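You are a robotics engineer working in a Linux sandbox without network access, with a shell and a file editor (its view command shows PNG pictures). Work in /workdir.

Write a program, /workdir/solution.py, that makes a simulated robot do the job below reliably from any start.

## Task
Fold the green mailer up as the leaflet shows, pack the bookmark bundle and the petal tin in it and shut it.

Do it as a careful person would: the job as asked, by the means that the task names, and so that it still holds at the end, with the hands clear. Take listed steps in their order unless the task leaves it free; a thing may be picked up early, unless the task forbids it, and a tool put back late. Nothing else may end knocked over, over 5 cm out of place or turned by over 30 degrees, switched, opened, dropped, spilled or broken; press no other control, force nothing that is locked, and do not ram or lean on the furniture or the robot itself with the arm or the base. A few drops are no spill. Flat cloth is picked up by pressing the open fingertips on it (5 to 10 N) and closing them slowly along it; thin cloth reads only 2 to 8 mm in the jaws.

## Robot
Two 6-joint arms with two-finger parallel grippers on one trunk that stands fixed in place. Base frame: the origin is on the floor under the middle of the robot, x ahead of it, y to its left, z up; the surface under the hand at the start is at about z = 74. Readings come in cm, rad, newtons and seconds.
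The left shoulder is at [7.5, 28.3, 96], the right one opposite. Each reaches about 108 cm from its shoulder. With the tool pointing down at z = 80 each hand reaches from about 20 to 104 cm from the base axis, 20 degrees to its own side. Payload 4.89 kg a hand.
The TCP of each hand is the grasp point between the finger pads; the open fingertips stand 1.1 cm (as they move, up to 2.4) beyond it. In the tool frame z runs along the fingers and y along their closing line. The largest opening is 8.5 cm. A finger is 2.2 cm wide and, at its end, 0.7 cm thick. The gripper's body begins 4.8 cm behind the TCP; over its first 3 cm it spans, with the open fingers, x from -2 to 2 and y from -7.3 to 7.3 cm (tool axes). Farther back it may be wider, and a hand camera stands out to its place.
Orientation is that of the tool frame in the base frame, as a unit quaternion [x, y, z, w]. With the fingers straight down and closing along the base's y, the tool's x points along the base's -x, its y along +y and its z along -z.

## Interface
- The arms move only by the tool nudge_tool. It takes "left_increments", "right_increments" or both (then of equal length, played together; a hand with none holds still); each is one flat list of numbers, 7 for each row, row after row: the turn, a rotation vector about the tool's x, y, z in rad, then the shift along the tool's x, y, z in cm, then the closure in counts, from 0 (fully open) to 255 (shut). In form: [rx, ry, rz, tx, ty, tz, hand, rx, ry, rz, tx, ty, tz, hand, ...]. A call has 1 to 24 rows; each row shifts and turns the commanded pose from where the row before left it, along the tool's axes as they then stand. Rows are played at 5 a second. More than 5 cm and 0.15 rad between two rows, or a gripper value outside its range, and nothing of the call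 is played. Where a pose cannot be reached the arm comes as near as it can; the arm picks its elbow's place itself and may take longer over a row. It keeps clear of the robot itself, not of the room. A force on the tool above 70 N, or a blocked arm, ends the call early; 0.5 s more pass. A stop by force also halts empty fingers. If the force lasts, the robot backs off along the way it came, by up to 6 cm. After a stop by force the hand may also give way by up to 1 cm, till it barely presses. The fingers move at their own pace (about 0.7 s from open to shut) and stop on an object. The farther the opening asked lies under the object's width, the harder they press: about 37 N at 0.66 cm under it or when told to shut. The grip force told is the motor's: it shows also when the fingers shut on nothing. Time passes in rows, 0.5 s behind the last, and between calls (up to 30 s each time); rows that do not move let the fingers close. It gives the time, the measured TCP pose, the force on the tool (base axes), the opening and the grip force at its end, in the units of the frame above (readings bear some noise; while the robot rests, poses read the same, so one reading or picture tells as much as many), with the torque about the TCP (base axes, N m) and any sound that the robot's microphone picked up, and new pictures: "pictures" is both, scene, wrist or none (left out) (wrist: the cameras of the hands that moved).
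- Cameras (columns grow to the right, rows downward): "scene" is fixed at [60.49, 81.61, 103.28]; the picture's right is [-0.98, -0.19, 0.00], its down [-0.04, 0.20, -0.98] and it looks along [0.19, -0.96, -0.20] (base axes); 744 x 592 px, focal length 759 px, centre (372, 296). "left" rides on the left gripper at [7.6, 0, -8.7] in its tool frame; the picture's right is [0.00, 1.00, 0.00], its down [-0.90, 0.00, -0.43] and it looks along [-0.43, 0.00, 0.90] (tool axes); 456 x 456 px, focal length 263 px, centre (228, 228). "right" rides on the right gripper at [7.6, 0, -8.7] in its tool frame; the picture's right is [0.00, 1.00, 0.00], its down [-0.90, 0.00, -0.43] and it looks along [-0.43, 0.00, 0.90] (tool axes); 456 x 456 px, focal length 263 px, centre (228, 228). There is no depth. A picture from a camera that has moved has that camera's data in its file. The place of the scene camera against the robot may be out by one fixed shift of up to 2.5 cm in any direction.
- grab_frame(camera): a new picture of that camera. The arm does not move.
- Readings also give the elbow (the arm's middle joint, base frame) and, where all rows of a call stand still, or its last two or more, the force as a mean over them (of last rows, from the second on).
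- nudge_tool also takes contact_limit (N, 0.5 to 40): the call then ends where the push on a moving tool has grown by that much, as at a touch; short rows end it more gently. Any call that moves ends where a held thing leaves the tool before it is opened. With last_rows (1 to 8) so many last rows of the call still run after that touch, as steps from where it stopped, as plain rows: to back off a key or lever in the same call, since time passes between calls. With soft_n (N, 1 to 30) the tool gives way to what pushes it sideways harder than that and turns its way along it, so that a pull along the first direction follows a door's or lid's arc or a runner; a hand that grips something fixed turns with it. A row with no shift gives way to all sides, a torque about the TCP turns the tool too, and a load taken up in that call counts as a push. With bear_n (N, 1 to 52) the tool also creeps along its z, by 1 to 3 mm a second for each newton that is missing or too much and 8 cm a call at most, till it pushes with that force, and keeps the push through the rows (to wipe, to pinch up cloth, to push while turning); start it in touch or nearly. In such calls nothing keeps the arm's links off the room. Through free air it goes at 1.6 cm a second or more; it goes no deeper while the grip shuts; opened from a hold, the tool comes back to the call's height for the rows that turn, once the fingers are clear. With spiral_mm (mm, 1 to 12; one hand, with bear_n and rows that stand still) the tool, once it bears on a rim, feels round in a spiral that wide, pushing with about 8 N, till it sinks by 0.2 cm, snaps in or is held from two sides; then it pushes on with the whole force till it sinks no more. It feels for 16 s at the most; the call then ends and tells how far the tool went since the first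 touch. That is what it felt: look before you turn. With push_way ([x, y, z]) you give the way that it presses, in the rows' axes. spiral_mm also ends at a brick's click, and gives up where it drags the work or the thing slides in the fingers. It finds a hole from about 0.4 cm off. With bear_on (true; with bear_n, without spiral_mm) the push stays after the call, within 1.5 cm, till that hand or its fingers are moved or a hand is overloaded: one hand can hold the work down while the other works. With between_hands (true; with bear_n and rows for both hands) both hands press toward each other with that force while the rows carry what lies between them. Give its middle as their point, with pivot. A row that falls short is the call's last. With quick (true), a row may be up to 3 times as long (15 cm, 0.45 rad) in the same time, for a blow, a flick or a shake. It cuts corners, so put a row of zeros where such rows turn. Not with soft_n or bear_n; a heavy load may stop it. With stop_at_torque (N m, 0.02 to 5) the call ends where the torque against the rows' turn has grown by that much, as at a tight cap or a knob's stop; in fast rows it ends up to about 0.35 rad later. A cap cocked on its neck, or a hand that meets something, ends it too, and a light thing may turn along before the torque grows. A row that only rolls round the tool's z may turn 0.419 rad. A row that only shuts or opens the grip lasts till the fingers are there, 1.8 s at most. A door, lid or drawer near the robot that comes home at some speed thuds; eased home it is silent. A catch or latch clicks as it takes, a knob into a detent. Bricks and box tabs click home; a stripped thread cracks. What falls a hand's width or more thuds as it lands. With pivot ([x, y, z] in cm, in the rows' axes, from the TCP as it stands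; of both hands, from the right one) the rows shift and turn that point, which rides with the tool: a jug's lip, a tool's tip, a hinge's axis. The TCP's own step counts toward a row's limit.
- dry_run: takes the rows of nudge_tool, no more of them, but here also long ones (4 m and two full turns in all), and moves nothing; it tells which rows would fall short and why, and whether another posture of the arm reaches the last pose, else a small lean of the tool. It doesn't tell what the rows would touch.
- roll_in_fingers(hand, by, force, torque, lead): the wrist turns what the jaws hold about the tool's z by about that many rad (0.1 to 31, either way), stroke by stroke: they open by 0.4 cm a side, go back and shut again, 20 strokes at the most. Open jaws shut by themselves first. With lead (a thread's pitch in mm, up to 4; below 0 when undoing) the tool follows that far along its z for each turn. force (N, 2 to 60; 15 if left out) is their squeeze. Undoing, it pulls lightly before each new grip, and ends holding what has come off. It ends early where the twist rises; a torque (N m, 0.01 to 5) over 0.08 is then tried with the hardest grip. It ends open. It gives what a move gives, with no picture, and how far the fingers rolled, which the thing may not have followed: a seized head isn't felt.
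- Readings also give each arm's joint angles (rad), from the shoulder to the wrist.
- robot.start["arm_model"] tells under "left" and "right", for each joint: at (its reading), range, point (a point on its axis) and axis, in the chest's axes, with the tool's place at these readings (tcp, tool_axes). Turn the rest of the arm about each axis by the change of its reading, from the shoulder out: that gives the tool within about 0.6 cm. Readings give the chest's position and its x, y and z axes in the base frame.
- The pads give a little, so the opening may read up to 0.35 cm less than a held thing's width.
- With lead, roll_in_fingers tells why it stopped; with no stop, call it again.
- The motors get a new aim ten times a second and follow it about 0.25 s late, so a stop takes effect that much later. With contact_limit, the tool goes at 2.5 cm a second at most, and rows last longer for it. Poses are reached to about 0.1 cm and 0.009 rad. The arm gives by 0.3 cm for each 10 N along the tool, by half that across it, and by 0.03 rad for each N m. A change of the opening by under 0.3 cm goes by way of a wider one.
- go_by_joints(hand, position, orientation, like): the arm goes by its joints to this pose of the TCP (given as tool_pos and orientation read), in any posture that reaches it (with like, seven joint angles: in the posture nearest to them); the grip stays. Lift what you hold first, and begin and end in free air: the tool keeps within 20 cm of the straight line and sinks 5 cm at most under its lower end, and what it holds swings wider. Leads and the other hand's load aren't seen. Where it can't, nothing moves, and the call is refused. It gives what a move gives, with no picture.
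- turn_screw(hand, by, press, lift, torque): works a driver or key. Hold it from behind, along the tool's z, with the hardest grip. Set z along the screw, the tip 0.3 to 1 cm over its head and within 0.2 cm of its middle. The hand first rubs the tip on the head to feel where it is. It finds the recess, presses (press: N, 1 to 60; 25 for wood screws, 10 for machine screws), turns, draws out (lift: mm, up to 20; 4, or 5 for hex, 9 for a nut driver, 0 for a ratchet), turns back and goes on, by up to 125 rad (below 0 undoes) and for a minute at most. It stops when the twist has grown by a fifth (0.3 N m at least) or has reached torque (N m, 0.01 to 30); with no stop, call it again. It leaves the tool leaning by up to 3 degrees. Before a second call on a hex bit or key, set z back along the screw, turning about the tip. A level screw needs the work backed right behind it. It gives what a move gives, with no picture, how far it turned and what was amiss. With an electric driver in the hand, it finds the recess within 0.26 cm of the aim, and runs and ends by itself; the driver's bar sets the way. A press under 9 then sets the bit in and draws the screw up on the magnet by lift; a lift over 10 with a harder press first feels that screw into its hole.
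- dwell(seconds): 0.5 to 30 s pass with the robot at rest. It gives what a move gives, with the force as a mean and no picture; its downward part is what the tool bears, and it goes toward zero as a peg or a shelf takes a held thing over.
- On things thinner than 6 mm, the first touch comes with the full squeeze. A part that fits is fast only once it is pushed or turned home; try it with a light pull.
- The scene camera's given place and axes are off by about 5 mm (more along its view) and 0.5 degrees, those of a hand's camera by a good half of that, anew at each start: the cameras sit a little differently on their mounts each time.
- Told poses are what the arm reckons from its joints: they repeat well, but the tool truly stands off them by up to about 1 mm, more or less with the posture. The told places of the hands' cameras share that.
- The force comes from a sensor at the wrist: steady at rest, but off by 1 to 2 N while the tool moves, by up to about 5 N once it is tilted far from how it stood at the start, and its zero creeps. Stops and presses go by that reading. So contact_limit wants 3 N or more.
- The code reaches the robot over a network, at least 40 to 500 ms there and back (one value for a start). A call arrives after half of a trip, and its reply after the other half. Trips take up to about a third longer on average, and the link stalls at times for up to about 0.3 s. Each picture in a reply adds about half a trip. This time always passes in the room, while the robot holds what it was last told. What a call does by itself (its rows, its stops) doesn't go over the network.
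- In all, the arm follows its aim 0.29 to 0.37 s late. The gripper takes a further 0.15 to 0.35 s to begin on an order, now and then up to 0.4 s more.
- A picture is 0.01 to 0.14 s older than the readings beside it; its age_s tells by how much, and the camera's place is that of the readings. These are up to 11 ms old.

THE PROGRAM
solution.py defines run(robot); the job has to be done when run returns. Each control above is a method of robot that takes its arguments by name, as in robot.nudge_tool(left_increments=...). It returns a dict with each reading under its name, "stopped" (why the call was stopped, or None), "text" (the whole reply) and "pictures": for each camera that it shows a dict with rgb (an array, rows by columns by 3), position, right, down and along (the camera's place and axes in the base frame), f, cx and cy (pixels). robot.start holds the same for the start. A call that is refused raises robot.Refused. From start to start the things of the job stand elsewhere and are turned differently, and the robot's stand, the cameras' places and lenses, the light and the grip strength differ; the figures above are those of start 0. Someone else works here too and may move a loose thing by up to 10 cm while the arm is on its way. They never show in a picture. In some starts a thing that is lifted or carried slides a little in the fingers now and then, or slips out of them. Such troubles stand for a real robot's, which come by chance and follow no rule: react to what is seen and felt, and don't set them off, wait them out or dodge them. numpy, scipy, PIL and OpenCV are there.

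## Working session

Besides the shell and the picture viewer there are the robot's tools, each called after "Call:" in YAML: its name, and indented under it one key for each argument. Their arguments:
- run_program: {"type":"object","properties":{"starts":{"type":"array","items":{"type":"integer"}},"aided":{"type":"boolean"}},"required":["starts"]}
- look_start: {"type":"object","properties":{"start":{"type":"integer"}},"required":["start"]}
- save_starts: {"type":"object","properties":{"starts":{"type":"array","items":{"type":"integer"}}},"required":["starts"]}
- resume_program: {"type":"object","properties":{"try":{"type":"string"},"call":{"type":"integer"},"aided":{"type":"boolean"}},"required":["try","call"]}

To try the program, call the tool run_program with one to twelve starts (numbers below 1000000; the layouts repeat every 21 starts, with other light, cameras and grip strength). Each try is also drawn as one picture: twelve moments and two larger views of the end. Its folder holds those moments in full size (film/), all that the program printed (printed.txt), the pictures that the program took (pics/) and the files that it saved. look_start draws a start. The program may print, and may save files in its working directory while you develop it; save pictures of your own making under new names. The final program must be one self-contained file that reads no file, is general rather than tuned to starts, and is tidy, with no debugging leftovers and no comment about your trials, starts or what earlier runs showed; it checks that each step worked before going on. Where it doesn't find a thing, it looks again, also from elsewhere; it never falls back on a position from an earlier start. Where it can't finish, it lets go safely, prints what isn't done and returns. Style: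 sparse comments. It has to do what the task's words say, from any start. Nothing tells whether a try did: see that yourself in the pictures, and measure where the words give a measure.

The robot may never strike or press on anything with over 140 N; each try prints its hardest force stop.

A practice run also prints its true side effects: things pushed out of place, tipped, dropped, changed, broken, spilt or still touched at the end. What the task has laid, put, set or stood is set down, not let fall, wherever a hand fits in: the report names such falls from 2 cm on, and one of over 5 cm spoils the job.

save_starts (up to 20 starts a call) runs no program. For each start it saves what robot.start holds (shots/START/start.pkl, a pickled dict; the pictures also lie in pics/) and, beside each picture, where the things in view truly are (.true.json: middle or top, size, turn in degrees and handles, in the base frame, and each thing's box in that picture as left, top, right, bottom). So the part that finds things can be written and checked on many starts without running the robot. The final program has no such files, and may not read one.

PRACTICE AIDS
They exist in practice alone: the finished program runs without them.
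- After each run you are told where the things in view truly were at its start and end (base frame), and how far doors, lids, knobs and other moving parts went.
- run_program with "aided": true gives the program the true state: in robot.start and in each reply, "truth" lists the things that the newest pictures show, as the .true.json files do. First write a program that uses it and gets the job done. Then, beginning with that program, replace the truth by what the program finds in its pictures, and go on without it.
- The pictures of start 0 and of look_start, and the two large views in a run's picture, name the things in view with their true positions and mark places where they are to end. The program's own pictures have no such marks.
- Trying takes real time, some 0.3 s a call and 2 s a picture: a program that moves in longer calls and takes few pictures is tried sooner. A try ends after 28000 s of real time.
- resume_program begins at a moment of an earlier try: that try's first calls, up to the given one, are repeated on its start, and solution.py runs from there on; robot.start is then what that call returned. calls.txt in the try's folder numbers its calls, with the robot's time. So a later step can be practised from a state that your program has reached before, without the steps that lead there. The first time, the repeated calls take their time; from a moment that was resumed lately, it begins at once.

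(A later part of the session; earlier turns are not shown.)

```bash
cd /workdir/dev; cat p/job.py
```

```text
SURVEY = [((72, 32), 0, 32, 56), ((88, 18), 0, 30, 48), ((80, 45), 50, 30, 48), ((52, 52), 60, 30, 48)]
BETWEEN_ARMS = vec(32, 6, 0)
OVERHANG_DEPTH, TURNING_DEPTH, WORK_DEPTH = 5.5, 15.0, 9.5
CARD, WALL = 0.32, 0.94
AJAR = {"lid": 40, "tuck": 52}


def latched(side):
    return {(name, side): 89.7 for name in ("outer", "top", "inner", "front ear", "back ear")}


class Job:
    def __init__(self, robot):
        self.arms = Arms(robot)
        self.mounts = {side: np.zeros(6) for side in NAME}
        self.box = self.edge = self.extent = self.near = self.far = self.bracing = None
        self.fast, self.brace_slack = {}, 0.0
        self.bundle = Thing("bookmark bundle", 13.0, 4.5, 1.7, 3.9)
        self.tin = Thing("petal tin", 5.2, 5.2, 1.9, 0.0)

    def steps(self):
        return [
            ("find the mailer and the things to pack", self.survey),
            ("make room for folding", self.make_room),
            ("bring the mailer to the table's edge", self.bring_blank),
            ("raise the front wall", self.raise_front),
            ("raise the back wall", self.raise_back),
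            ("turn the ears in", self.turn_ears),
            ("roll the side walls over the ears", self.roll_sides),
            ("pack the bookmark bundle", lambda: self.pack(self.bundle, CARD)),
            ("pack the petal tin", lambda: self.pack(self.tin, CARD + self.bundle.height)),
            ("fold the lid's wings and tuck flap", self.fold_lid_flaps),
            ("shut the lid", self.shut_lid),
        ]

    def insist(self, done, action, failure, tries=3):
        """Repeats an action, which ends with a look at the mailer, till it has worked."""
        for _ in range(tries):
            if done():
                return
            try:
                action()
            except Setback:
                self.let_go()
                self.look()
        if not done():
            raise Trouble(failure)

    # Moving

    def work(self, paths, **options):
        self.arms.move({side: [self.box.pose(pose, side) for pose in path] for side, path in paths.items()}, **options)

    def do(self, side, *path, **options):
        self.work({side: path}, **options)

    def press(self, side, pose, newtons):
        self.do(side, pose.raised(5), pose.raised(1))
        self.do(side, pose.raised(-newtons / STIFFNESS), speed=2.5)

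    def check_grip(self, side, thickness):
        if not thickness - 0.2 < self.arms.gap(side) < thickness + 0.4:
            raise Setback("the grip missed")

    def let_go(self):
        free = {side: self.arms.measured(side, min(self.arms.gap(side) + 2.5, FULL)) for side in NAME}
        self.arms.play({side: [pose, pose, pose, pose.backed(8)] for side, pose in free.items()}, speed=10)

    def travel(self, goals):
        """Takes hands to poses high above the table, rising first."""
        paths = {}
        for side, goal in goals.items():
            aim = self.arms.aim[side]
            paths[side] = [aim.raised(max(0, TABLE + 18 - aim.p[2])), goal]
        self.arms.move(paths, speed=22, swing=0.145)

    def rest(self, *sides):
        self.travel({side: self.bench().pose(Pose(vec(40, -23, 24), attitude(-90)), side) for side in sides})

    def within_reach(self, side, pose):
        """The table may end at a wall, which the right forearm has to stay off."""
        wall = max(self.extent[1], self.edge.local(shoulder(RIGHT))[0] + 16)
        return spare_reach(side, pose) > 0 and (side == LEFT or self.edge.local(pose.wrist)[0] + 19 < wall)

    def work_place(self, depth, yaw=None):
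        """A place between the arms, that far inside the table's edge; square to the edge if no yaw is given."""
        lateral = self.edge.local(BETWEEN_ARMS)[0]
        return Place(*self.edge.point(vec(lateral, depth, 0))[:2], self.edge.yaw if yaw is None else yaw)

    def bench(self, share=1.2):
        """Where to fold. At a slanting table, the mailer turns its side to the arm that has farther to reach."""
        turned = -share * wrap(self.edge.yaw + 90)
        return self.work_place(WORK_DEPTH + 0.03 * abs(turned), self.edge.yaw + turned)

    def share_out_work(self):
        slant = wrap(self.edge.yaw + 90)
        self.near, self.far = (RIGHT, LEFT) if slant < -15 else (LEFT, RIGHT)
        self.bracing = LEFT if slant > 15 else RIGHT

    # Looking

    def views(self, poses):
        self.travel(poses)
        return [View(self.arms.robot.grab_frame(camera=NAME[side])["pictures"][NAME[side]], self.mounts[side])
                for side in poses]

    def survey_views(self):
        for (x, y), inward, lean, distance in SURVEY:
            yield self.views({side: viewpoint(vec(x, -y * side, TABLE), 180 - inward * side, lean, distance)
                              for side in NAME})

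    def search(self, find):
        return next(filter(None, map(find, self.survey_views())), None)

    def sight(self, side, target, *angle_and_distance):
        """A viewpoint, swung toward home as far as the arm needs."""
        pose, axis = viewpoint(target, *angle_and_distance), way(homeward(side, target) + 90)
        poses = [pose.turned(turn(axis, swing), target) for swing in range(0, 41, 5)]
        return next((pose for pose in poses if self.within_reach(side, pose)), poses[-1])

    def views_of_box(self, sides, distance):
        target = self.box.point(vec(0, 3, 3))
        return self.views({side: self.sight(side, target, 180 + 45 * side, 32, distance) for side in sides})

    def look(self, expected=None, sides=NAME, distance=42):
        expected = expected or {}
        self.box = self.box.folded(expected)
        for farther in (0, 0, 10):
            views = self.views_of_box(sides, distance + farther)
            box = measure(self.box, views, expected, self.fast)
            if confirmed(box, views, share=0.45):
                moved, self.box = np.linalg.norm(box.o - self.box.o), box
                if moved < 4:
                    return views
        raise Trouble("the mailer can't be made out")

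    def look_at_blank(self):
        self.box = find_blank(self.views_of_box(NAME, 50)) or self.search(find_blank)
        if not self.box:
            raise Trouble("the mailer is out of sight")

    def survey(self):
        views = []
        for more in self.survey_views():
            views += more
            self.box = find_blank(views)
            self.edge = self.box and find_table_edge(views, self.box)
            for thing in (self.bundle, self.tin):
                thing.place = thing.place or find_thing(thing, more)
            if self.edge and self.bundle.place and self.tin.place:
                self.extent = [find_table_end(views, self.edge, self.box, side) for side in (LEFT, RIGHT)]
                return self.share_out_work()
        raise Trouble("not everything is in sight")

    def calibrate(self):
        """Finds how the cameras sit on the hands, from views all round the flat blank."""
        views = []
        for side in NAME:
            self.rest(-side)
            for bearing, lean in ((-90 * side, 6), (180, 12), (90 * side, 6)):
                views += self.views({side: self.sight(side, self.box.point(HUB), bearing, lean, 37)})
        self.box = fit(self.box, views, dict(x=2, y=2, yaw=5), list(self.mounts.values()))
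        self.rest(LEFT)

    # Handling the things to pack

    def spot(self, thing):
        """Finds the thing from close by, searching the table where it has gone. Gives the nearer hand."""
        for _ in range(4):
            top = thing.place.point(thing.height * UP)
            side = nearer_hand(top)
            self.rest(-side)
            place = find_thing(thing, self.views({side: self.sight(side, top, homeward(side, top), 5, 26, FULL)}))
            if place and np.linalg.norm(place.o - thing.place.o) < 4:
                thing.place = place
                return side
            thing.place = place or self.search(lambda views: find_thing(thing, views)) or thing.place
        raise Trouble(f"the {thing.name} is out of sight")

    def draw_near(self, thing, side, home, shift):
        """Drags the thing under fingertips that lean toward home."""
        along = thing.place.M[:, 0]
        top = thing.place.point(thing.height * UP) + along * (along @ way(home)) * (thing.length - thing.width) / 2
        start = touching(top + 0.5 * way(home), -UP, attitude(home, 38, home), 1.0)
        self.arms.play({side: [start.moved(5 * UP + 2 * way(home)), start.raised(1.2)]})
        self.arms.play({side: [start.raised(-0.5)]}, speed=2, contact_limit=4)
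        start = self.arms.aim[side].raised(-0.15)
        self.arms.play({side: [start, start.moved(shift), start.moved(shift + 5 * UP)]}, speed=6)
        thing.place = Place(*(thing.place.o + shift)[:2], thing.place.yaw)

    def pick(self, thing):
        """Grips the thing from straight above and gives the hand that holds it."""
        for _ in range(6):
            side, place = self.spot(thing), thing.place
            home = homeward(side, place.o)
            camera = home if thing.round else min(place.yaw, place.yaw + 180, key=lambda yaw: abs(wrap(yaw - home)))
            grip = touching(place.point(0.6 * UP), -UP, attitude(camera), thing.width).opened(FULL)
            inward = unit(self.bench().point(20 * side * X) - place.o)
            short = next((k for k in range(20) if self.within_reach(side, grip.moved(k * inward + 6 * UP))), 20)
            if short:
                self.draw_near(thing, side, home, (short + 2) * inward)
                continue
            self.arms.move({side: [grip.raised(4)]})
            if not self.arms.play({side: [grip]}, contact_limit=6):
                self.arms.play({side: [grip.opened(0)]})
                if abs(self.arms.gap(side) - thing.width) < 0.6:
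                    return side
            free = self.arms.aim[side].opened(FULL)
            self.arms.move({side: [free, free.raised(5)]})
        raise Trouble(f"the {thing.name} can't be gripped")

    def carry(self, thing, side, *path):
        """Sets the held thing down at the end of the path; or back where it was, if it meets something too high."""
        path = [self.arms.aim[side], *path]
        for way_there in (path, path[::-1]):
            self.arms.play({side: way_there[1:-1]}, speed=14)
            if self.arms.gap(side) > 1:
                self.arms.play({side: [way_there[-1].raised(-1)]}, speed=2.5, contact_limit=4)
            if self.arms.gap(side) < 1 or self.arms.measured(side).p[2] < way_there[-1].p[2] + 1:
                break
        free = self.arms.measured(side, thing.width + 0.8)
        thing.place = Place(*free.p[:2], thing.place.yaw)
        self.arms.move({side: [free, free, free.raised(9)]}, speed=10)

    def room_at(self, points, side):
        """How far points lie from all that the mailer and the hands will sweep over, on that side of the bench."""
        x, y, _ = np.moveaxis(self.bench().local(points), -1, 0)
        room = [off_blank(place.local(points)) for place in self.route()]
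        room += [np.hypot(x, y) - 28, np.hypot(np.maximum(side * x - 32, 0), y) - 3, side * x - 14]
        return np.min(room, axis=0)

    def in_the_way(self, thing):
        return self.room_at(thing.place.point(thing.rim), nearer_hand(thing.place.o)).min() < 1.5

    def set_aside(self, thing, other):
        side = self.pick(thing)
        grip, rim = self.arms.aim[side], thing.place.point(thing.rim) - thing.place.o
        spots = self.edge.point(grid(np.arange(self.extent[0], self.extent[1]), np.arange(32), 0)).reshape(-1, 3)
        on_table = self.edge.local(spots[:, None] + rim).min(axis=1)[:, :2] > (self.extent[0] + 2, 3)
        spots = spots[on_table.all(axis=1) & (np.linalg.norm(spots - other.place.o, axis=1) > 16)]
        spots = spots[self.room_at(spots[:, None] + rim, side).min(axis=1) > 3]
        ends = [grip.moved(spot - thing.place.o) for spot in spots]
        ends = [end for end in ends if self.within_reach(side, end.raised(16))] or [grip]
        end = min(ends, key=lambda end: np.linalg.norm(end.p - grip.p))
        self.carry(thing, side, grip.raised(1.2), end.raised(1.2), end)

    def make_room(self):
        for thing, other in itertools.permutations((self.bundle, self.tin)):
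            for _ in range(4):
                if self.in_the_way(thing):
                    self.set_aside(thing, other)
                    self.spot(thing)
            if self.in_the_way(thing):
                raise Trouble(f"no room for the {thing.name}")

    # Sliding the flat blank

    def route(self):
        """The blank's way to the table's edge. A long turn is made close to the edge, clear of what stands behind."""
        goal = self.work_place(OVERHANG_DEPTH)
        stops, swing = [self.box, goal], wrap(goal.yaw - self.box.yaw)
        if abs(swing) > 50:
            hub, yaws = self.work_place(TURNING_DEPTH).o, (self.box.yaw, goal.yaw - 40 * np.sign(swing))
            stops[1:1] = [Place(*(hub - turn(UP, yaw) @ HUB)[:2], yaw) for yaw in yaws]
        return [self.box] + [place for a, b in zip(stops, stops[1:]) for place in a.toward(b, HUB)[1:]]

    def followed(self, route, fingers):
        """The part of the route that these fingers can follow.

        Leaning ones would climb the card pushing outward, and one that has left the table would catch on its edge.
        """
        farthest, off_table = dict.fromkeys(NAME, np.inf), dict.fromkeys(NAME, False)
        for i, place in enumerate(route):
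            tips = {side: in_notch(side, place, *finger) for side, finger in fingers.items()}
            if abs(wrap(azimuth(tips[LEFT].p - tips[RIGHT].p) - 90)) > 80:
                return route[:i]
            for side, tip in tips.items():
                distance, depth = -spare_reach(side, tip), self.edge.local(tip.p)[1]
                outward = fingers[side][-1] and distance > farthest[side] + 1
                if outward or off_table[side] and depth > -0.8 or not self.within_reach(side, tip.raised(8)):
                    return route[:i]
                farthest[side], off_table[side] = min(farthest[side], distance), off_table[side] or depth < -1
        return route

    def slide_blank(self):
        """Cages the blank between two fingers that press lightly on the table, and slides it as far as they can."""
        def paths(places, lift=0.0, **options):
            return {side: [in_notch(side, place, *finger, **options).raised(lift - depth[side]) for place in places]
                    for side, finger in fingers.items()}

        route, depth = self.route(), dict.fromkeys(NAME, 0.14)
        pairs = cages(np.sign(wrap(route[-1].yaw - route[0].yaw)) or 1)
        choices = [{RIGHT: (*right, leaning == RIGHT), LEFT: (*left, leaning == LEFT)}
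                   for leaning in (None, RIGHT, LEFT) for right, left in pairs]
        fingers = max(choices, key=lambda fingers: len(self.followed(route, fingers)))
        route = self.followed(route, fingers)
< truncated lines 299-322 >
            try:
                self.slide_blank()
            except Setback:
                self.let_go()
        raise Trouble("the mailer doesn't follow the fingers")

    # Folding the box

    def folded(self, name, degrees):
        return self.box.folds[name] >= degrees

    def push_front(self):
        if not self.at_the_edge():
            self.bring_blank()
        hold, start = base_press(), front_push(-28)
        self.work({self.near: [hold.raised(8)], self.far: [start.moved(vec(0, -5, 12))]})
        self.press(self.near, hold, 20)
        self.do(self.far, start.moved(-5 * Y), start, speed=10)
        self.do(self.far, *sweep(front_push, -28, 140), *[front_push(140)] * 2)
        self.do(self.far, *sweep(front_push, 140, 60, 12), front_push(60).moved(vec(4, -4, 8)))
        self.do(self.near, hold.raised(6), speed=10)
        self.look({"front": 72})

    def raise_front(self):
        self.insist(lambda: self.folded("front", 50), self.push_front, "the front wall stays down")

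    def tow(self, goal):
        """Slides the mailer by its front wall."""
        def pull():
            angle = self.box.folds["front"] - 3
            self.rest(self.far)
            self.travel({self.near: self.box.pose(tow_grip(angle, 3.4).backed(9).raised(6), self.near)})
            self.do(self.near, tow_grip(angle, 3.4).backed(9), tow_grip(angle, 3.4), tow_grip(angle, 0), speed=10)
            self.check_grip(self.near, CARD)
            path = [place.pose(tow_grip(angle, 0), self.near) for place in self.box.toward(goal)]
            self.arms.move({self.near: path}, speed=10)
            self.box = self.box.moved_to(goal)
            self.do(self.near, tow_grip(angle, 3.4), tow_grip(angle, 3.4).backed(9), speed=10)
            self.look({"front": angle})

        self.insist(lambda: self.lies_at(goal, 2.5, 2, 7), pull, "the mailer can't be slid")

    def push_back(self):
        overhang = azimuth(shoulder(self.far) - self.bench().o) + 23 * self.far
        self.tow(self.work_place(WORK_DEPTH - 0.5, overhang - 90))
        start, end = back_push(-6), back_push(100)
        leans = [pose.raised(-1.1) for pose in sweep(rolling_press, 15, 48, 5)]
        self.rest(self.far)
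        self.work({self.near: [rolling_press(15).raised(12)], self.far: [start.moved(vec(0, 5, 14))]})
        self.press(self.near, rolling_press(15), 22)
        self.work({self.far: [start.moved(4 * Y), start], self.near: leans}, speed=12)
        self.do(self.far, *sweep(back_push, 0, 138, 5.5))
        self.do(self.far, *sweep(back_push, 138, 100), end.moved(8 * Y), end.moved(vec(0, 14, 12)))
        self.do(self.near, *leans[::-1], rolling_press(10).raised(-1.1))
        self.do(self.near, rolling_press(10).raised(12), speed=10)
        self.look({"back": 64, "front": 58})

    def raise_back(self):
        self.insist(lambda: self.folded("back", 48), self.push_back, "the back wall stays down")

    def square_up(self, **options):
        self.tow(self.bench(**options))
        self.rest(RIGHT, LEFT)

    def grab_front(self, side, angle):
        self.do(side, front_grip(angle, 5).backed(9))
        self.do(side, front_grip(angle, 5), front_grip(angle, 0), speed=10)
        self.check_grip(side, CARD)

    def drop_front(self, side, angle):
        self.do(side, front_grip(angle, 0), front_grip(angle, 3.5), front_grip(angle, 3.5).backed(9), speed=10)

    def push_ears(self, side):
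        self.square_up()
        self.grab_front(-side, max(self.box.folds["front"], 64))
        self.do(-side, front_grip(82, 0).raised(-0.6), speed=5)
        for name, push, back in (("back ear", back_ear_push, 12), ("front ear", front_ear_push, 8)):
            if not self.folded((name, side), 76):
                self.do(side, push(-35).backed(back), push(-35))
                self.do(side, *sweep(push, -35, 165, 9.6))
                self.do(side, *sweep(push, 165, 68, 14), push(68).backed(back))
        self.drop_front(-side, 75)
        self.look({("back ear", side): 85, ("front ear", side): 85, "front": 73, "back": 58})

    def turn_ears(self):
        for side in (self.near, self.far):
            self.insist(lambda: self.folded(("back ear", side), 76) and self.folded(("front ear", side), 76),
                        lambda: self.push_ears(side), "an ear stays out")

    def square_walls(self, side):
        """Sets both walls just short of upright, and leaves the other hand holding its side's ears together."""
        def braced(angle, roll):
            return brace(angle, roll).moved(self.brace_slack * Y)

        self.grab_front(-side, self.box.folds["front"])
        self.work({side: [braced(50, 19).backed(9).raised(8), braced(50, 19).backed(9)],
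                   -side: [front_grip(92, 0).raised(-0.5)]})
        self.do(side, *sweep(lambda angle: braced(angle, 19), 50, 87, 6), speed=10)
        free = self.arms.force(side)[2]
        for depth in (0.3, 0.6, 0.85, 1.1, 1.35):
            self.do(side, *[braced(87, 12).raised(-depth)] * 2, swing=0.05, speed=3)
            if self.arms.force(side)[2] > free + 9:
                break
        self.do(-side, front_grip(92, 0), front_grip(92, 3), front_grip(92, 3).backed(9), speed=10)
        self.do(-side, ear_grip(2.6).backed(9))
        self.do(-side, ear_grip(2.6).raised(0.8), ear_grip(2.6), speed=8)
        self.do(-side, *[ear_grip(0)] * 2)
        self.do(-side, ear_grip(0).raised(-0.6), speed=3)
        self.do(side, braced(82, 20), braced(82, 20).backed(9), braced(82, 20).backed(9).raised(8), speed=10)
        self.check_grip(-side, CARD)
        self.grab_front(side, 92)
        self.do(side, *[front_grip(86, 0)] * 3, swing=0.04)
        self.drop_front(side, 86)
        self.look({"front": 86, "back": 87, ("back ear", -side): 90, ("front ear", -side): 90}, [side], 32)
        if self.folded("back", 78):
            self.brace_slack += 0.05 * (self.box.folds["back"] - 86.5)
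        if not all(81.5 < self.box.folds[name] < 90 for name in ("front", "back")):
            raise Setback("the walls aren't upright")

    def lift_flap(self, side, hold, pivot):
        """The holding hand tilts the mailer so that a finger gets under the flat side flap and raises it."""
        under = Pose(vec(20.3, -0.5, 0.65), attitude(-90, 45, 0))
        tilted = hold.turned(turn(Y, np.degrees(3.8 / (21.5 + pivot))), pivot * X)
        self.do(side, under.moved(vec(4, -4, 20)))
        self.work({side: [under.moved(vec(4, 0, 10)), under.moved(4 * X)], -side: [tilted]})
        self.do(side, under, speed=10)
        self.do(-side, hold.raised(-0.5), speed=5, swing=0.04)
        self.do(side, *sweep(flap_push, 15, 92, 6))

    def seat_tabs(self, side):
        """Squeezes the rolled wall lightly and strokes down it, which draws its tabs into their slots."""
        clamp = roll_push(180).opened(WALL - 0.32)
        for lift in (0, 0.3, 0.6):
            self.do(side, *[clamp.opened(0).raised(lift)] * 3)
            if self.arms.gap(side) < WALL + 0.15:
                self.do(side, clamp, clamp)
                self.do(side, clamp.raised(-1.7), speed=1.5)
                self.do(side, *[clamp.raised(-1).opened(2)] * 2)
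                return

    def roll_side(self, side, hold, pivot):
        """Rolls a side wall in till its tabs click, and presses it home. The other hand holds the mailer."""
        start, clicks = 70 if self.folded(("outer", side), 25) else 5, self.arms.clicks
        if start == 5:
            self.lift_flap(side, hold, pivot)
        else:
            self.do(side, roll_push(start).moved(vec(10, -4, 10)), roll_push(start).moved(vec(10, 0, 0.5)))
        for unrolling in ([], sweep(roll_push, 165, 120), sweep(roll_push, 165, 120)):
            self.do(side, *unrolling, *sweep(roll_push, 120 if unrolling else start, 180, 6.5))
            self.seat_tabs(side)
            if self.arms.clicks > clicks:
                break
        self.do(side, roll_push(180).opened(2).backed(7), speed=10)
        self.press(side, top_press(), 30)
        self.do(side, *[top_press().raised(-30 / STIFFNESS)] * 5, top_press().raised(5), speed=10)

    def rolled(self, side):
        return self.folded(("outer", side), 82) and self.box.folds["top", side] + self.box.folds["inner", side] > 165

    def latch_side(self, side, hold, pivot):
        clicks = self.arms.clicks
        for _ in range(3):
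            self.roll_side(side, hold, pivot)
            if self.arms.clicks > clicks:
                return
            self.look(latched(side), [side], 32)
            if self.rolled(side):
                return

    def roll_first(self, side):
        self.square_up(share=0.4)
        self.square_walls(side)
        self.latch_side(side, ear_grip(0), 21.5)
        self.do(-side, ear_grip(0), ear_grip(2), ear_grip(2), ear_grip(2).backed(9), speed=10)
        self.look(latched(side) | {("front ear", -side): 85, ("back ear", -side): 85})

    def roll_second(self, side):
        self.square_up()
        self.grab_wall(-side)
        self.latch_side(side, wall_grip(0), 9.47)
        self.drop_wall(-side)
        self.look(latched(side))

    def roll_sides(self):
        for side, roll in ((self.bracing, self.roll_first), (-self.bracing, self.roll_second)):
            self.insist(lambda: self.rolled(side), lambda: roll(side), f"the {NAME[side]} wall doesn't latch", 5)
            self.box, self.fast = self.box.folded(latched(side)), self.fast | latched(side)

    # Packing

    def put_in(self, thing, height):
        """Gives the side of the box from which the thing came."""
        R = attitude(-90) if thing.round else attitude(0, 5, -90)
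        inside = touching(vec(0, -0.1, height + 0.6), -UP, R, thing.width).opened(0)
        above = inside.raised(8.5 - height)
        side = self.pick(thing)
        flank = RIGHT if self.box.local(thing.place.o)[0] > 0 else LEFT
        beside = above.moved(vec(20 * side * flank, -3, 0))
        path = [beside.raised(-6), beside, above.moved(-1.5 * Y), above, inside]
        self.carry(thing, side, self.arms.aim[side].raised(1.2), *[self.box.pose(pose, side) for pose in path])
        self.arms.move({side: [self.arms.aim[side].moved(self.box.M @ vec(4 * side, -8, 6))]})
        return flank

    def packed(self, thing, height):
        place = find_thing(thing, self.look(), TABLE + height)
        return place and (np.abs(self.box.local(place.point(thing.rim))[:, :2]) < (8.8, 5.9)).all()

    def pack(self, thing, height):
        self.tow(self.bench())
        for _ in range(4):
            flank = self.put_in(thing, height)
            if self.packed(thing, height):
                return
            if np.linalg.norm(thing.place.o - self.box.o) < 20:  # It has slipped out close by.
                self.tow(Place(*self.box.point(-9 * flank * X)[:2], self.box.yaw))
        raise Trouble(f"the {thing.name} doesn't get in")

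    # Shutting

    def grab_wall(self, side):
        self.do(side, wall_grip(2.8).backed(8))
        self.do(side, wall_grip(2.8), wall_grip(0), wall_grip(0).raised(-0.4), speed=10)
        self.check_grip(side, WALL)

    def drop_wall(self, side):
        self.do(side, wall_grip(0), wall_grip(2.8), wall_grip(2.8), wall_grip(2.8).backed(8), speed=10)

    def on_lid(self, pose):
        """A pose meant for the upright lid, shifted to where the lid leans."""
        back = self.box.folds["back"]
        leaning = pose.turned(turn(X, self.box.folds["lid"] + back - 87), LID_HINGE)
        return pose.moved(leaning.p - pose.p + Y * (5.65 + 5.8 * cos(back) - LID_HINGE[1]))

    def push_wing(self, side):
        def push(angle):
            return self.on_lid(wing_push(angle))

        self.do(side, push(-25).moved(vec(5, -8, 6)), push(-25).moved(vec(5, 0, 2)), push(-25))
        self.do(side, *sweep(push, -25, 175, 7))
        self.do(side, *sweep(push, 175, 75, 12), push(75).moved(vec(3, -8, 2)))

    def bend_tuck(self):
        angle = self.box.folds["tuck"]
        start, end = self.on_lid(tuck_grip(angle, 5)), tuck_grip(50, 3)
        self.do(self.near, start.moved(vec(8, -9, 3)), start.moved(vec(5, -4, 6)), start.backed(6))
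        self.do(self.near, start, start.opened(0), start.opened(0), speed=10)
        self.check_grip(self.near, CARD)
        self.do(self.near, *sweep(tuck_grip, angle, 82, 5.2))
        self.do(self.near, *sweep(tuck_grip, 82, 50, 7), end, end, end.backed(7), end.backed(7).raised(8))

    def push_lid_flaps(self):
        self.square_up()
        self.grab_wall(self.near)
        if not self.folded(("wing", self.far), 78):
            self.push_wing(self.far)
        self.grab_wall(self.far)
        self.drop_wall(self.near)
        if not self.folded(("wing", self.near), 78):
            self.push_wing(self.near)
        if not self.folded("tuck", 28):
            self.bend_tuck()
        self.drop_wall(self.far)
        self.look({("wing", self.far): 87, ("wing", self.near): 88, "tuck": 41, "lid": 0})

    def fold_lid_flaps(self):
        self.insist(lambda: all(self.folded(("wing", side), 78) for side in NAME) and self.folded("tuck", 28),
                    self.push_lid_flaps, "a flap of the lid stays out")

    def push_lid(self):
        back, tuck = self.box.folds["back"], self.box.folds["tuck"]
        lid = self.box.folds["lid"] + back - 90
        shift, shut = Y * (5.65 + 5.8 * cos(back) - LID_HINGE[1]), {"lid": 179 - back, "tuck": 85}
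        if lid < 18:
            bending = sweep(lambda angle: tuck_push(angle, lid), tuck - 12, tuck_at(lid))
        else:  # A lid that has sprung back is limp, and the push on its tuck drives the back wall out.
            lid, bending, shift = SPRUNG_LID, tuck_rebend(), 0.65 * Y
        bending, closing = ([pose.moved(shift) for pose in path] for path in (bending, sweep(lid_push, lid, 90, 2.7)))
        self.rest(self.far)
        self.press(self.far, wall_press(), 32)
        self.do(self.near, bending[0].raised(6), bending[0])
        self.do(self.near, *bending, speed=8)
        self.box = self.box.folded(AJAR)
        self.do(self.near, *closing, speed=8)
        self.do(self.near, closing[-1].raised(8), speed=10)
        self.do(self.far, wall_press().raised(8), speed=10)
        views = self.look(shut)
        if stands_out(self.box.folded(shut), views):
            self.look(AJAR | {"back": back})

    def shut_lid(self):
        self.insist(lambda: self.folded("lid", 166 - self.box.folds["back"]), self.push_lid, "the lid stays open")
        self.do(self.near, lid_press().raised(14), lid_press().raised(4))
        self.do(self.near, lid_press(), lid_press(), speed=2.5, contact_limit=12)
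        self.do(self.near, lid_press().raised(14))


def run(robot):
    job = Job(robot)
    steps = job.steps()
    for i, (_, step) in enumerate(steps):
        try:
            step()
        except (Trouble, robot.Refused) as trouble:
            job.let_go()
            print(f"Gave up: {trouble}. Not done: {'; '.join(what for what, _ in steps[i:])}.")
            return
```

```bash
cd /workdir/dev; sed -n 295,326p p/job.py; cat p/core.py
```

```text
        choices = [{RIGHT: (*right, leaning == RIGHT), LEFT: (*left, leaning == LEFT)}
                   for leaning in (None, RIGHT, LEFT) for right, left in pairs]
        fingers = max(choices, key=lambda fingers: len(self.followed(route, fingers)))
        route = self.followed(route, fingers)
        if len(route) < 2:
            raise Trouble("the mailer is out of reach")
        self.travel({side: path[0] for side, path in paths(route[:1], 8, clear=1.2).items()})
        free = {side: self.arms.force(side)[2] for side in NAME}
        self.arms.move(paths(route[:1], 1, clear=1.2), speed=10)
        self.arms.move(paths(route[:1], clear=1.2), speed=2)
        for side in NAME:
            depth[side] += np.clip((3 + free[side] - self.arms.force(side)[2]) / STIFFNESS, -0.08, 0.12)
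        self.arms.move(paths(route[:1] * 2 + route), speed=12)  # One row for each place keeps the hands in step.
        self.arms.move(paths(route[-1:], 4, clear=1.2), speed=10)
        self.box = self.box.moved_to(route[-1])

    def lies_at(self, goal, across, deep, degrees):
        lateral, depth, _ = goal.local(self.box.o)
        return abs(lateral) < across and abs(depth) < deep and abs(wrap(self.box.yaw - goal.yaw)) < degrees

    def at_the_edge(self):
        return self.lies_at(self.work_place(OVERHANG_DEPTH), 3, 1.8, 10)

    def bring_blank(self):
        for _ in range(10):
            self.look_at_blank()
            if self.at_the_edge():
                return self.calibrate()
            try:
                self.slide_blank()
            except Setback:
                self.let_go()
"""Folds the green mailer, packs it and shuts it. Lengths are in cm, angles in degrees."""
import itertools
import re

import cv2
import numpy as np
from scipy import ndimage
from scipy.spatial.transform import Rotation

TABLE = 74.0
TIP = 2.4
FULL = 8.53
STIFFNESS = 20.0
RIGHT, LEFT = 1, -1
NAME = {RIGHT: "right", LEFT: "left"}
X, Y, UP = np.eye(3)
HALF = 0.15
GREEN, PINK, YELLOW = 0.06, 0.12, -0.22


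class Trouble(Exception):
    pass


class Setback(Trouble):
    pass


def vec(*values):
    return np.array(values, float)


def unit(v):
    return v / np.linalg.norm(v)


def cos(degrees):
    return np.cos(np.radians(degrees))


def sin(degrees):
    return np.sin(np.radians(degrees))


def wrap(degrees):
    return (degrees + 180) % 360 - 180


def ramp(x, xs, ys):
    return float(np.interp(x, xs, ys))


def way(azimuth):
    return np.stack([cos(azimuth), sin(azimuth), 0 * azimuth], axis=-1)


def azimuth(v):
    return np.degrees(np.arctan2(v[1], v[0]))


def turn(axis, degrees):
    return Rotation.from_rotvec(np.asarray(axis, float) * np.radians(degrees)).as_matrix()


def attitude(camera, lean=0.0, toward=0.0):
    """Fingers down, the hand's camera on the given side, the wrist leaning toward an azimuth."""
    return turn(way(toward + 90), lean) @ turn(UP, camera) @ np.diag([1.0, -1.0, -1.0])


def reach_of_fingers(gap):
    """How far the fingertips stand behind their place when shut."""
    return np.sqrt(5.715 ** 2 - (gap / 2 - 0.55) ** 2) - 5.69


class Pose:
    """Where the ends of the shut fingers are, the tool's axes, and the opening."""

    def __init__(self, p, R, gap=0.0):
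        self.p, self.R, self.gap = np.asarray(p, float), R, gap

    @property
    def tcp(self):
        return self.p - TIP * self.R[:, 2]

    @property
    def wrist(self):
        return self.p - 26.6 * self.R[:, 2]

    def moved(self, shift):
        return Pose(self.p + shift, self.R, self.gap)

    def raised(self, height):
        return self.moved(UP * height)

    def backed(self, length):
        return self.moved(-length * self.R[:, 2])

    def opened(self, gap):
        return Pose(self.p, self.R, gap)

    def turned(self, R, about):
        return Pose(about + R @ (self.p - about), R @ self.R, self.gap)


def touching(point, push, R, gap=0.0):
    """The pose in which the fingertips, pushing along push, just touch a face at point."""
    n = R.T @ unit(push)
    ahead = reach_of_fingers(gap)
    corners = [vec(x, y * (gap / 2 + thick), ahead - back)
               for x in (-1, 1) for y in (-1, 1) for thick, back in ((0.6, 0.05), (1.2, 0.7))]
    lead = max(c @ n for c in corners)
    return Pose(point - lead * unit(push), R, gap)


def shoulder(side):
    return vec(6, -42 * side, 96)


def nearer_hand(point):
    return min(NAME, key=lambda side: np.linalg.norm(point - shoulder(side)))


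def homeward(side, point):
    """The azimuth from a point to where that hand has most room."""
    return azimuth(vec(40, -20 * side, 0) - point)


def spare_reach(side, pose):
    return 89 - np.linalg.norm(pose.wrist - shoulder(side))


def viewpoint(target, bearing, lean, distance, gap=0.0):
    """The pose in which the hand's camera sees the target from that side and distance."""
    R = attitude(bearing, lean, bearing)
    return Pose(target - R @ (distance * vec(-0.12, 0, 1) + vec(7.6, 0, -8.7 - TIP)), R, gap)


class Place:
    """A frame on the table. The mailer's has x to its right side and y to its lid."""

    def __init__(self, x, y, yaw):
        self.o, self.yaw, self.M = vec(x, y, TABLE), yaw, turn(UP, yaw)

    def point(self, p):
        return self.o + np.asarray(p, float) @ self.M.T

    def local(self, p):
        return (p - self.o) @ self.M

    def pose(self, pose, side):
        """A pose of this frame in the base frame; mirrored for the left side."""
        mirror = np.diag([side, 1.0, 1.0])
        return Pose(self.point(mirror @ pose.p), self.M @ mirror @ pose.R @ np.diag([1.0, side, 1.0]), pose.gap)

    def toward(self, goal, about=np.zeros(3)):
        """The places on the way to goal, turning about a point of this frame."""
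        start, shift, swing = self.point(about), goal.point(about) - self.point(about), wrap(goal.yaw - self.yaw)
        places = []
        for t in np.linspace(0, 1, int(max(np.linalg.norm(shift), abs(swing) / 3)) + 2):
            yaw = self.yaw + t * swing
            places.append(Place(*(start + t * shift - turn(UP, yaw) @ about)[:2], yaw))
        return places


class Arms:
    def __init__(self, robot):
        self.robot, self.now, self.clicks, self.left_over = robot, robot.start, 0, {}
        self.aim = {side: self.measured(side, FULL) for side in NAME}

    def read(self, side, what):
        return np.array(self.now[f"{NAME[side]}_{what}"], float)

    def measured(self, side, gap=None):
        R = Rotation.from_quat(self.read(side, "orientation")).as_matrix()
        return Pose(self.read(side, "tool_pos") + TIP * R[:, 2], R, self.gap(side) if gap is None else gap)

    def gap(self, side):
        return float(self.read(side, "finger_gap"))

    def force(self, side):
        return self.read(side, "wrist_force")

    @staticmethod
    def lean_and_heading(side, pose):
        """The heading is counted so that the wrist's last joint never has to pass its stop."""
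        up = -pose.R[:, 2]
        axis = np.cross(UP, up)
        lean = axis / max(np.linalg.norm(axis), 1e-9) * np.arccos(np.clip(up[2], -1, 1))
        heading = azimuth(Rotation.from_rotvec(-lean).apply(pose.R[:, 0]))
        out = pose.wrist - shoulder(side)
        middle = azimuth(out) - side * np.degrees(np.arcsin(13.3 / max(np.hypot(*out[:2]), 20))) + 180
        return lean, middle + wrap(heading - middle)

    def steps(self, side, path, stride, swing):
        out, a = [], self.aim[side]
        for b in path:
            (lean_a, head_a), (lean_b, head_b) = self.lean_and_heading(side, a), self.lean_and_heading(side, b)
            if abs(wrap(head_b - head_a)) < 20:
                head_b = head_a + wrap(head_b - head_a)
            leaning, turning = np.linalg.norm(lean_b - lean_a), np.radians(abs(head_b - head_a))
            coupling = max(np.linalg.norm(lean_a), np.linalg.norm(lean_b))
            angle = np.sqrt(leaning ** 2 + turning ** 2 + coupling * leaning * turning)
            n = max(1, int(np.ceil(max(np.linalg.norm(b.p - a.p) / stride, angle / swing) - 1e-6)))
            for t in np.arange(1, n + 1) / n:
                R = Rotation.from_rotvec(lean_a + t * (lean_b - lean_a)).as_matrix()
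                out.append(Pose(a.p + t * (b.p - a.p), R @ attitude(head_a + t * (head_b - head_a)), b.gap))
            a = b
        return out

    def rows(self, side, steps):
        out, a = [], self.aim[side]
        for b in steps:
            out += [*Rotation.from_matrix(a.R.T @ b.R).as_rotvec(), *(a.R.T @ (b.tcp - a.tcp)),
                    round(255 * np.clip(1 - b.gap / FULL, 0, 1))]
            a = b
        return [float(v) for v in out]

    def play(self, paths, speed=18.0, swing=0.12, **options):
        """Moves the hands along their paths together. Gives why it was stopped, if it was."""
        plan = {side: self.steps(side, path, speed / 5, swing) for side, path in paths.items()}
        n = max(map(len, plan.values()))
        plan = {side: steps + steps[-1:] * (n - len(steps)) for side, steps in plan.items()}
        for i in range(0, n, 24):
            part = {side: steps[i:i + 24] for side, steps in plan.items()}
            rows = {f"{NAME[side]}_increments": self.rows(side, steps) for side, steps in part.items()}
            self.now = self.robot.nudge_tool(**rows, **options)
            self.clicks += self.now["text"].count("click")
            why = self.now["stopped"] or "out of reach" in self.now["text"] and "out of reach"
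            if why:
                row = min(i + int(next(iter(re.findall(r"row (\d+)", why)), 1)), n)
                self.left_over = {side: plan[side][row - 1:] if side in plan else [self.aim[side]] for side in NAME}
                self.aim = {side: self.measured(side, path[0].gap) for side, path in self.left_over.items()}
                return why
            self.aim.update({side: steps[-1] for side, steps in part.items()})
        return None

    def move(self, paths, **options):
        """Like play, where nothing should stop the hands. It goes on where card springs out of the fingers."""
        for _ in range(4):
            why, paths = self.play(paths, **options), self.left_over
            if not why:
                return
            if "left the tool" not in why:
                break
        raise Setback(why)
```

```bash
cd /workdir/dev; cat p/find.py p/moves.py
```

```text
def grid(xs, ys, z):
    return np.stack(np.meshgrid(xs, ys, [z], indexing="ij"), axis=-1)[:, :, 0]


def off_blank(points):
    """How far points of the mailer's frame lie outside the flat blank."""
    return np.min([panel.outside(points) for panel in PANELS.values()], axis=0)


def green_map(views, z):
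    """Cells of 1 cm on the table's level: 1 where the views show green, -1 where not, 0 where none shows it."""
    cells = grid(np.arange(10, 140), np.arange(-110, 110), z)
    votes = sum(np.nan_to_num(np.sign(view.at(view.green, cells) - GREEN)) for view in views)
    return cells, np.sign(votes).astype(np.float32)


def find_blank(views):
    cells, green = green_map(views, TABLE + 2 * HALF)
    around = grid(np.arange(-31, 32), np.arange(-31, 32), 0)
    found = []
    for yaw in range(0, 360, 6):
        off = off_blank(around @ turn(UP, yaw))
        shape = np.select([off < 0.1, off < 3], [1.0, -1.0]).astype(np.float32)
        likeness = cv2.filter2D(green, -1, shape, borderType=cv2.BORDER_CONSTANT) / np.abs(shape).sum()
        found.append((likeness.max(), *cells.reshape(-1, 3)[likeness.argmax(), :2], yaw))
    likeness, x, y, yaw = max(found)
    if likeness < 0.45:
        return None
    return fit(Mailer(x, y, wrap(yaw)), views, dict(x=3, y=3, yaw=10), windows=(2, 1.2, 0.8, 0.5, 0.4))


def find_table_edge(views, blank):
    """The table's near edge, as a place whose y points into the table."""
    def brightening(inward, offset):
        foot = way(inward)[..., None, :] * offset[..., None, None] + TABLE * UP
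        points = foot + way(inward - 90)[..., None, :] * along[:, None]
        step = 0.7 * way(inward)[..., None, :]
        seen = []
        for view in views:
            outer, inner, deeper = (view.at(view.light, points + k * step) for k in (-1, 1, 4))
            rise = inner - outer - np.maximum(deeper - inner, 0)
            seen.append(np.where(view.at(view.green, points + step) < GREEN, rise, np.nan))
        return np.nan_to_num(np.fmax.reduce(np.clip(seen, -0.1, 0.5)))

    along, inward, offset = np.arange(-100.0, 100, 4), 0, 55
    for turns, shifts in ((np.arange(-64, 65, 1.0), np.arange(-35, 35, 1.0)), (np.arange(-1, 1, 0.1),) * 2):
        inward, offset = np.meshgrid(inward + turns, offset + shifts)
        score = brightening(inward, offset).sum(axis=-1)
        score[(way(inward) * blank.o).sum(axis=-1) < offset] = 0
        best = score >= 0.98 * score.max()
        inward, offset = np.median(inward[best]), np.median(offset[best])
    return Place(*(offset * way(inward))[:2], inward - 90) if score.max() > 2 else None


def find_table_end(views, edge, blank, side):
    """Where along its edge the light table top ends on that side of the blank, or else passes out of view."""
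    xs = edge.local(blank.o)[0] + side * np.arange(120.0)
    inner, outer = (edge.point(grid(xs + k * side, np.arange(2, 32), 0)) for k in (-0.8, 0.8))
    falls = [(view.at(view.light, inner) - view.at(view.light, outer)) * (view.at(view.green, outer) < GREEN)
             for view in views]
    score = np.nansum(np.clip(falls, -0.1, 0.25), axis=2).max(axis=0)
    in_view = np.isfinite(falls).mean(axis=2).max(axis=0) > 0.6
    return xs[score.argmax()] if score.max() > 2.2 else xs[in_view.argmin() - 1]


class Thing:
    """Something to pack: white on top, with a pink flower that far from its middle."""

    def __init__(self, name, length, width, height, flower):
        self.name, self.length, self.width, self.height, self.flower = name, length, width, height, flower
        self.round = length == width
        if self.round:
            self.normals = way(np.arange(0, 360, 12.0))
            self.rim = self.normals * (width / 2 - 0.2)
        else:
            beside_band = [x for x in np.arange(-6, 6.1, 0.8) if abs(x) > 1.5]
            sides = [(x * X + s * width / 2 * Y, s * Y) for s in (-1, 1) for x in beside_band]
            ends = [(s * length / 2 * X + y * Y, s * X) for s in (-1, 1) for y in np.arange(-1.75, 1.8, 0.5)]
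            self.rim, self.normals = map(np.array, zip(*sides, *ends))
        self.place = None

    def likeness(self, view, centres, yaw, widths):
        inner, outer = (centres[:, None, None] + (self.rim + s * widths[:, None, None] * self.normals) @ turn(UP, yaw).T
                        for s in (-1, 1))
        rise = np.maximum(*(view.at(image, inner) - view.at(image, outer) for image in (view.white, view.pale)))
        return np.nan_to_num(np.clip(rise, -0.1, 0.25)).mean(axis=(1, 2)) / 0.25

    def could_bear(self, view, flower):
        """The flower on the tin has no yellow heart."""
        heart = flower + grid(np.linspace(-0.5, 0.5, 5), np.linspace(-0.5, 0.5, 5), 0)
        return not (self.round and (view.at(view.pink, heart) < YELLOW).any())

    def match(self, view, flower):
        """The likeliest place of this thing round a flower, and its likeness from 0 to 1."""
        def best_of(candidates, span, widths):
            shifts = grid(np.linspace(-span, span, 11), np.linspace(-span, span, 11), 0).reshape(-1, 3)
            scores = [(self.likeness(view, centre + shifts, yaw, widths), centre, yaw) for centre, yaw in candidates]
            score, centre, yaw = max(scores, key=lambda entry: entry[0].max())
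            return score.max(), centre + shifts[score.argmax()], yaw

        yaws = [0] if self.round else np.arange(0, 360, 5.0)
        _, centre, yaw = best_of([(flower - self.flower * way(yaw), yaw) for yaw in yaws], 1.5, vec(0.5))
        yaws = [0] if self.round else yaw + np.arange(-4, 4.1)
        return best_of([(centre, yaw) for yaw in yaws], 0.5, vec(0.15, 0.3, 0.5))


def flowers(view, z, count=4):
    """The pinkest spots of a view, as points at height z."""
    pink, pixels = view.pink.copy(), np.indices(view.pink.shape)[::-1].transpose(1, 2, 0)
    for _ in range(count):
        peak = pixels.reshape(-1, 2)[pink.argmax()]
        off = np.linalg.norm(pixels - peak, axis=-1) * np.linalg.norm(view.on_level(peak, z) - view.eye) / view.f
        if pink.max() > PINK:
            yield view.on_level(pixels[(off < 2.5) & (pink >= 0.7 * pink.max())].mean(axis=0), z)
        pink[off < 3.5] = 0


def find_thing(thing, views, z=TABLE):
    """Where the thing lies on a surface at height z, or None."""
    found = [thing.match(view, flower) for view in views for flower in flowers(view, z + thing.height)
             if thing.could_bear(view, flower)]
    score, centre, yaw = max(found, key=lambda match: match[0], default=(0, None, None))
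    return Place(*centre[:2], yaw) if score > 0.75 else None


def relocate(mailer, views, step):
    """The mailer, folded as it is, where it best covers the green within twelve steps of its place."""
    frames, shifts = mailer.frames(), step * grid(np.arange(-12, 13), np.arange(-12, 13), 0).reshape(-1, 1, 3)
    inside, outside = (carried(frames, RIM_PANEL, RIM + k * RIM_NORMAL)[::4] for k in (-0.3 - step / 2, 0.6 + step / 2))
    probes = [(view, inside, 1) for view in views]
    probes += [(view, outside[~hidden(frames, view.eye, outside, True)], -1) for view in views]
    found = []
    for swing in step * np.arange(-30, 31, 5):
        likeness = 0
        for view, points, sign in probes:
            green = view.at(view.green, (points - mailer.o) @ turn(UP, swing).T + mailer.o + shifts)
            likeness += sign * np.nan_to_num(np.sign(green - GREEN)).sum(axis=1) / max(len(points), 1)
        found.append((likeness.max(), *shifts[likeness.argmax(), 0, :2], swing))
    _, x, y, swing = max(found)
    return mailer.stepped(dict(x=x, y=y, yaw=swing))


def confirmed(mailer, views, names=PANELS, share=0.55):
    met, due = agreement(mailer, views, names)
    return met >= share * due


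def merit(mailer, views, window=0.2):
    met, due = agreement(mailer, views, window=window)
    return met - 0.3 * due


def likeliest(mailers, views, window=0.2):
    return max(mailers, key=lambda mailer: merit(mailer, views, window))


def measure(mailer, views, loose, fast=()):
    """The mailer as the views show it. The creases in loose have just been worked, those in fast are locked."""
    def fitted(guess, loose, windows):
        rough = dict(x=1, y=1, yaw=4) | {name: 8.0 for name in loose if name not in fast}
        return fit(fit(guess, views, rough, windows=windows), views, spread | rough, windows=(0.4, 0.3, 0.2, 0.15))

    spread = {name: 2.0 for name in list(PANELS)[1:] if name not in fast}
    moved = relocate(relocate(mailer, views, 1.0), views, 0.2)
    best = likeliest([fitted(mailer, loose, (1.2, 0.8, 0.5)), fitted(moved, loose, (0.5,))], views)
    for name in spread:
        if not confirmed(best, views, [name]):
            angles = [*range(-10, 121, 6), *best.folds[name] + np.arange(-9, 10, 2)]
            guess = likeliest([best.folded({name: angle}) for angle in angles], views, 0.3)
            if merit(guess, views, 0.3) > merit(best, views, 0.3) + 4:
                best = likeliest([best, fitted(guess, [name], (0.3,))], views)
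    return best


def stands_out(mailer, views):
    """Whether green is seen above the mailer, where nothing of it should be."""
    above = mailer.point(grid(np.arange(-7, 8), np.arange(-6, 7), 13)).reshape(-1, 3)
    green = [view.at(view.green, above[~hidden(mailer.frames(), view.eye, above, True)]) > GREEN for view in views]
    return np.concatenate(green).sum() > 30


FRONT_HINGE, BACK_HINGE, LID_HINGE = vec(0, -5.65, HALF), vec(0, 5.65, HALF), vec(0, 5.95, 5.94)
LID_LENGTH, SPRUNG_LID = 10.92, 52
HUB = vec(0, 4.7, 0)


def sweep(pose_at, start, end, step=8.0):
    return [pose_at(a) for a in np.linspace(start, end, int(abs(end - start) / step) + 2)]


def notch(x, y, slope=0.0):
    """An inner corner of the blank's outline, and the outward normals of its two edges."""
    return vec(x, y, 0), np.array([np.sign(x) * X, unit(vec(np.sign(x) * slope, np.sign(y), 0)), UP])


def cages(sense):
    """Pairs of opposite notches in which two fingers can turn the blank in that sense."""
    pairs = [(notch(14.2 * sense, -5.77), notch(-14.2 * sense, 5.77))]
    pairs += [(notch(14.2 * s, -5.77), notch(-8.25 * s, 21.72, 0.36)) for s in (1, -1)]
    return pairs + [pair[::-1] for pair in pairs]


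def in_notch(side, place, corner, normals, leaning, clear=0.15):
    """Shut fingers that stand on the table in a notch: upright, or leaning toward their shoulder."""
    home = azimuth(shoulder(side) - place.point(corner))
    R = attitude(home, 30 * leaning, home)
    size = np.abs(normals @ turn(UP, home - place.yaw)) @ vec(0.35 if leaning else 1.1, 0.55, 0)
    spot = place.point(corner + np.linalg.solve(normals, size + vec(clear, clear, 0)))
    return Pose(spot + leaning * (0.17 * way(home) - 1.1 * R[:, 0]), R)


# The poses below are the right hand's, in the mailer's frame. The left hand's are their mirror images.

def on_panel(hinge, out, up, angle, r, R):
    """Fingertips behind a panel that has swung from out toward up, r from its hinge."""
    along, push = out * cos(angle) + up * sin(angle), up * cos(angle) - out * sin(angle)
    return touching(hinge + r * along - HALF * push, push, R)


def base_press():
    return touching(vec(0, 2.5, 2 * HALF), -UP, attitude(0, 30, 30))


def front_push(angle):
    R = attitude(-90, ramp(angle, (0, 140), (45, 20)), -90)
    return on_panel(FRONT_HINGE + 3 * X, -Y, UP, angle, ramp(angle, (0, 140), (5.2, 4.0)), R)


def tow_grip(angle, gap):
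    return Pose(FRONT_HINGE + 1.5 * UP, attitude(180), gap).turned(turn(X, 90 - angle), FRONT_HINGE)


def front_grip(angle, gap):
    return Pose(FRONT_HINGE + vec(4.3, 0, 2.0), attitude(0, 25, 0), gap).turned(turn(X, 90 - angle), FRONT_HINGE)


def rolling_press(lean):
    spot = vec(0, -2.4, 2 * HALF)
    return Pose(spot + Y, attitude(-90)).turned(turn(X, lean), spot)


def back_push(angle):
    R = attitude(90, ramp(angle, (10, 50, 90, 138), (45, 65, 50, 30)), 90)
    return on_panel(BACK_HINGE, Y, UP, angle, ramp(angle, (55, 105), (21.0, 8.5)), R)


def back_ear_push(angle):
    wall = ramp(angle, (0, 40, 100, 160), (72, 77, 72, 59))
    R = attitude(0, ramp(angle, (40, 160), (42, 20)), ramp(angle, (0, 50, 160), (12, 0, -70)))
    hinge = BACK_HINGE + 9 * X + ramp(angle, (-35, 0), (2.3, 1.5)) * vec(0, cos(wall), sin(wall))
    return on_panel(hinge, X, vec(0, -sin(wall), cos(wall)), angle, 3.5, R)


def front_ear_push(angle, wall=82):
    hinge = FRONT_HINGE + vec(9, -2 * cos(wall), 2 * sin(wall))
    return on_panel(hinge, X, vec(0, sin(wall), cos(wall)), angle, 3.3, attitude(-90, 90 - wall, -90))


def ear_grip(gap):
    return Pose(vec(9.08, 0.95, 0.82), attitude(-90, 28, -90), gap)


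def brace(angle, roll):
    """The open hand lies on its side with one finger behind the back wall and the other over the base."""
    R = turn(X, -roll) @ attitude(180, 77, 0)
    corner = R @ vec(-1.1, FULL / 2, reach_of_fingers(FULL))
    return Pose(vec(7.9, 5.82, 3.3) - corner, R, FULL).turned(turn(X, angle - 87), BACK_HINGE)


def flap_push(angle):
    R = turn(X, ramp(angle, (20, 70), (0, 9))) @ attitude(-90, 45, 0)
    return on_panel(vec(9.32, -0.5, HALF), X, UP, angle, 11.0, R)


def roll_push(angle):
    """The inner finger rolls the inner wall over the ears while the outer one stays behind the outer wall."""
    top, lean = min(0.8 * angle, 90), ramp(angle, (45, 90, 135, 170), (45, 25, 10, 0))
    R = attitude(-90, lean, 0)
    along, push = vec(-sin(angle), 0, cos(angle)), vec(-cos(angle), 0, -sin(angle))
    across = vec(cos(lean), 0, -sin(lean))
    lead = max(0, *(-(thick * across + back * R[:, 2]) @ push for thick, back in ((0.6, 0.05), (1.2, 0.7))))
    edge = vec(9.32 - 0.67 * sin(top), -0.5, 5.96 + 0.67 * cos(top)) + 4.4 * along - (HALF + lead) * push
    gap = max(0.0, (9.47 + ramp(angle, (135, 180), (0.3, 0)) - edge[0]) / cos(lean))
    return Pose(edge + across * gap / 2 - R[:, 2] * reach_of_fingers(gap), turn(X, 9) @ R, gap)


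def top_press():
    return touching(vec(8.8, -0.5, 6.11), -UP, roll_push(180).R)


def wall_grip(gap):
    return Pose(vec(8.98, -2.5, 2.2), attitude(-90, 18, -90), gap)


def wall_press():
    R = attitude(0, 15, 0)
    return Pose(vec(9.47, -2.5, 6.15) + 0.5 * R[:, 0], R)


def lid_axes(angle):
    return vec(0, -sin(angle), cos(angle)), vec(0, -cos(angle), -sin(angle))


LID_END = LID_HINGE + LID_LENGTH * lid_axes(-3)[0]


def wing_push(angle):
    """The push starts low on the wing, or the lid would give way instead."""
    along, inward = lid_axes(-3)
    R = attitude(-90, 25, ramp(angle, (-25, 10, 60, 170), (0, 25, 10, -80)))
    hinge = LID_HINGE + 8.2 * X + ramp(angle, (50, 100), (3.6, 5.8)) * along
    return on_panel(hinge, X, inward, angle, ramp(angle, (50, 100), (3.4, 3.7)), R)


def tuck_grip(angle, gap=0.0):
    return Pose(LID_END + X + 2 * UP, attitude(0, 20, 0), gap).turned(turn(X, angle - 3), LID_END)


def tuck_at(lid):
    return ramp(lid, (0, 55, 66, 74, 90), (105, 108, 108, 100, 90))


def lid_push(lid, gap=4.1):
    """One finger leads the lid down while the other keeps the tuck bent in."""
    tuck, lean = tuck_at(lid), ramp(lid, (20, 55, 63, 74, 90), (0, 22, 22, 10, 0))
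    down, behind = lid_axes(lid + tuck)
    drop = (HALF * cos(tuck) - HALF + gap * cos(lid - lean)) / sin(tuck)
    front = LID_HINGE + 2 * X + LID_LENGTH * lid_axes(lid)[0] + drop * down - HALF * behind
    R = attitude(0, lean, -90)
    return Pose(front + vec(0, cos(lean), sin(lean)) * gap / 2 - R[:, 2] * reach_of_fingers(gap), R, gap)


def tuck_push(angle, lid):
    """The front finger bends the tuck in till the hand stands ready to lead the lid down."""
    end, crease = lid_push(lid), LID_HINGE + LID_LENGTH * lid_axes(lid)[0]
    tip = end.p + end.R[:, 1] * (end.gap / 2 + 0.3)
    return end.moved(crease + turn(X, angle - tuck_at(lid)) @ (tip - crease) - tip)


def astride(tuck):
    """One fingertip rests on the half-shut lid and the other on its tuck."""
    along, inward = lid_axes(SPRUNG_LID)
    crease = LID_HINGE + 2 * X + LID_LENGTH * along
    front = crease + ramp(tuck, (60, 108), (4.3, 3.45)) * lid_axes(SPRUNG_LID + tuck)[0]
    span = crease - 3 * along - HALF * inward - front
    R, gap = attitude(0, azimuth(span[1:]), -90), np.linalg.norm(span)
    return Pose(front + span / 2 - R[:, 2] * reach_of_fingers(gap), R, gap)


def tuck_rebend():
    """Bends the tuck in once more, on a lid that has sprung back half way."""
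    return [astride(30).moved(vec(0, 3, 5)), astride(30), *sweep(astride, 30, tuck_at(SPRUNG_LID), 6)]


def lid_press():
    return touching(vec(0, -3.8, 6.1), -UP, attitude(0))
```

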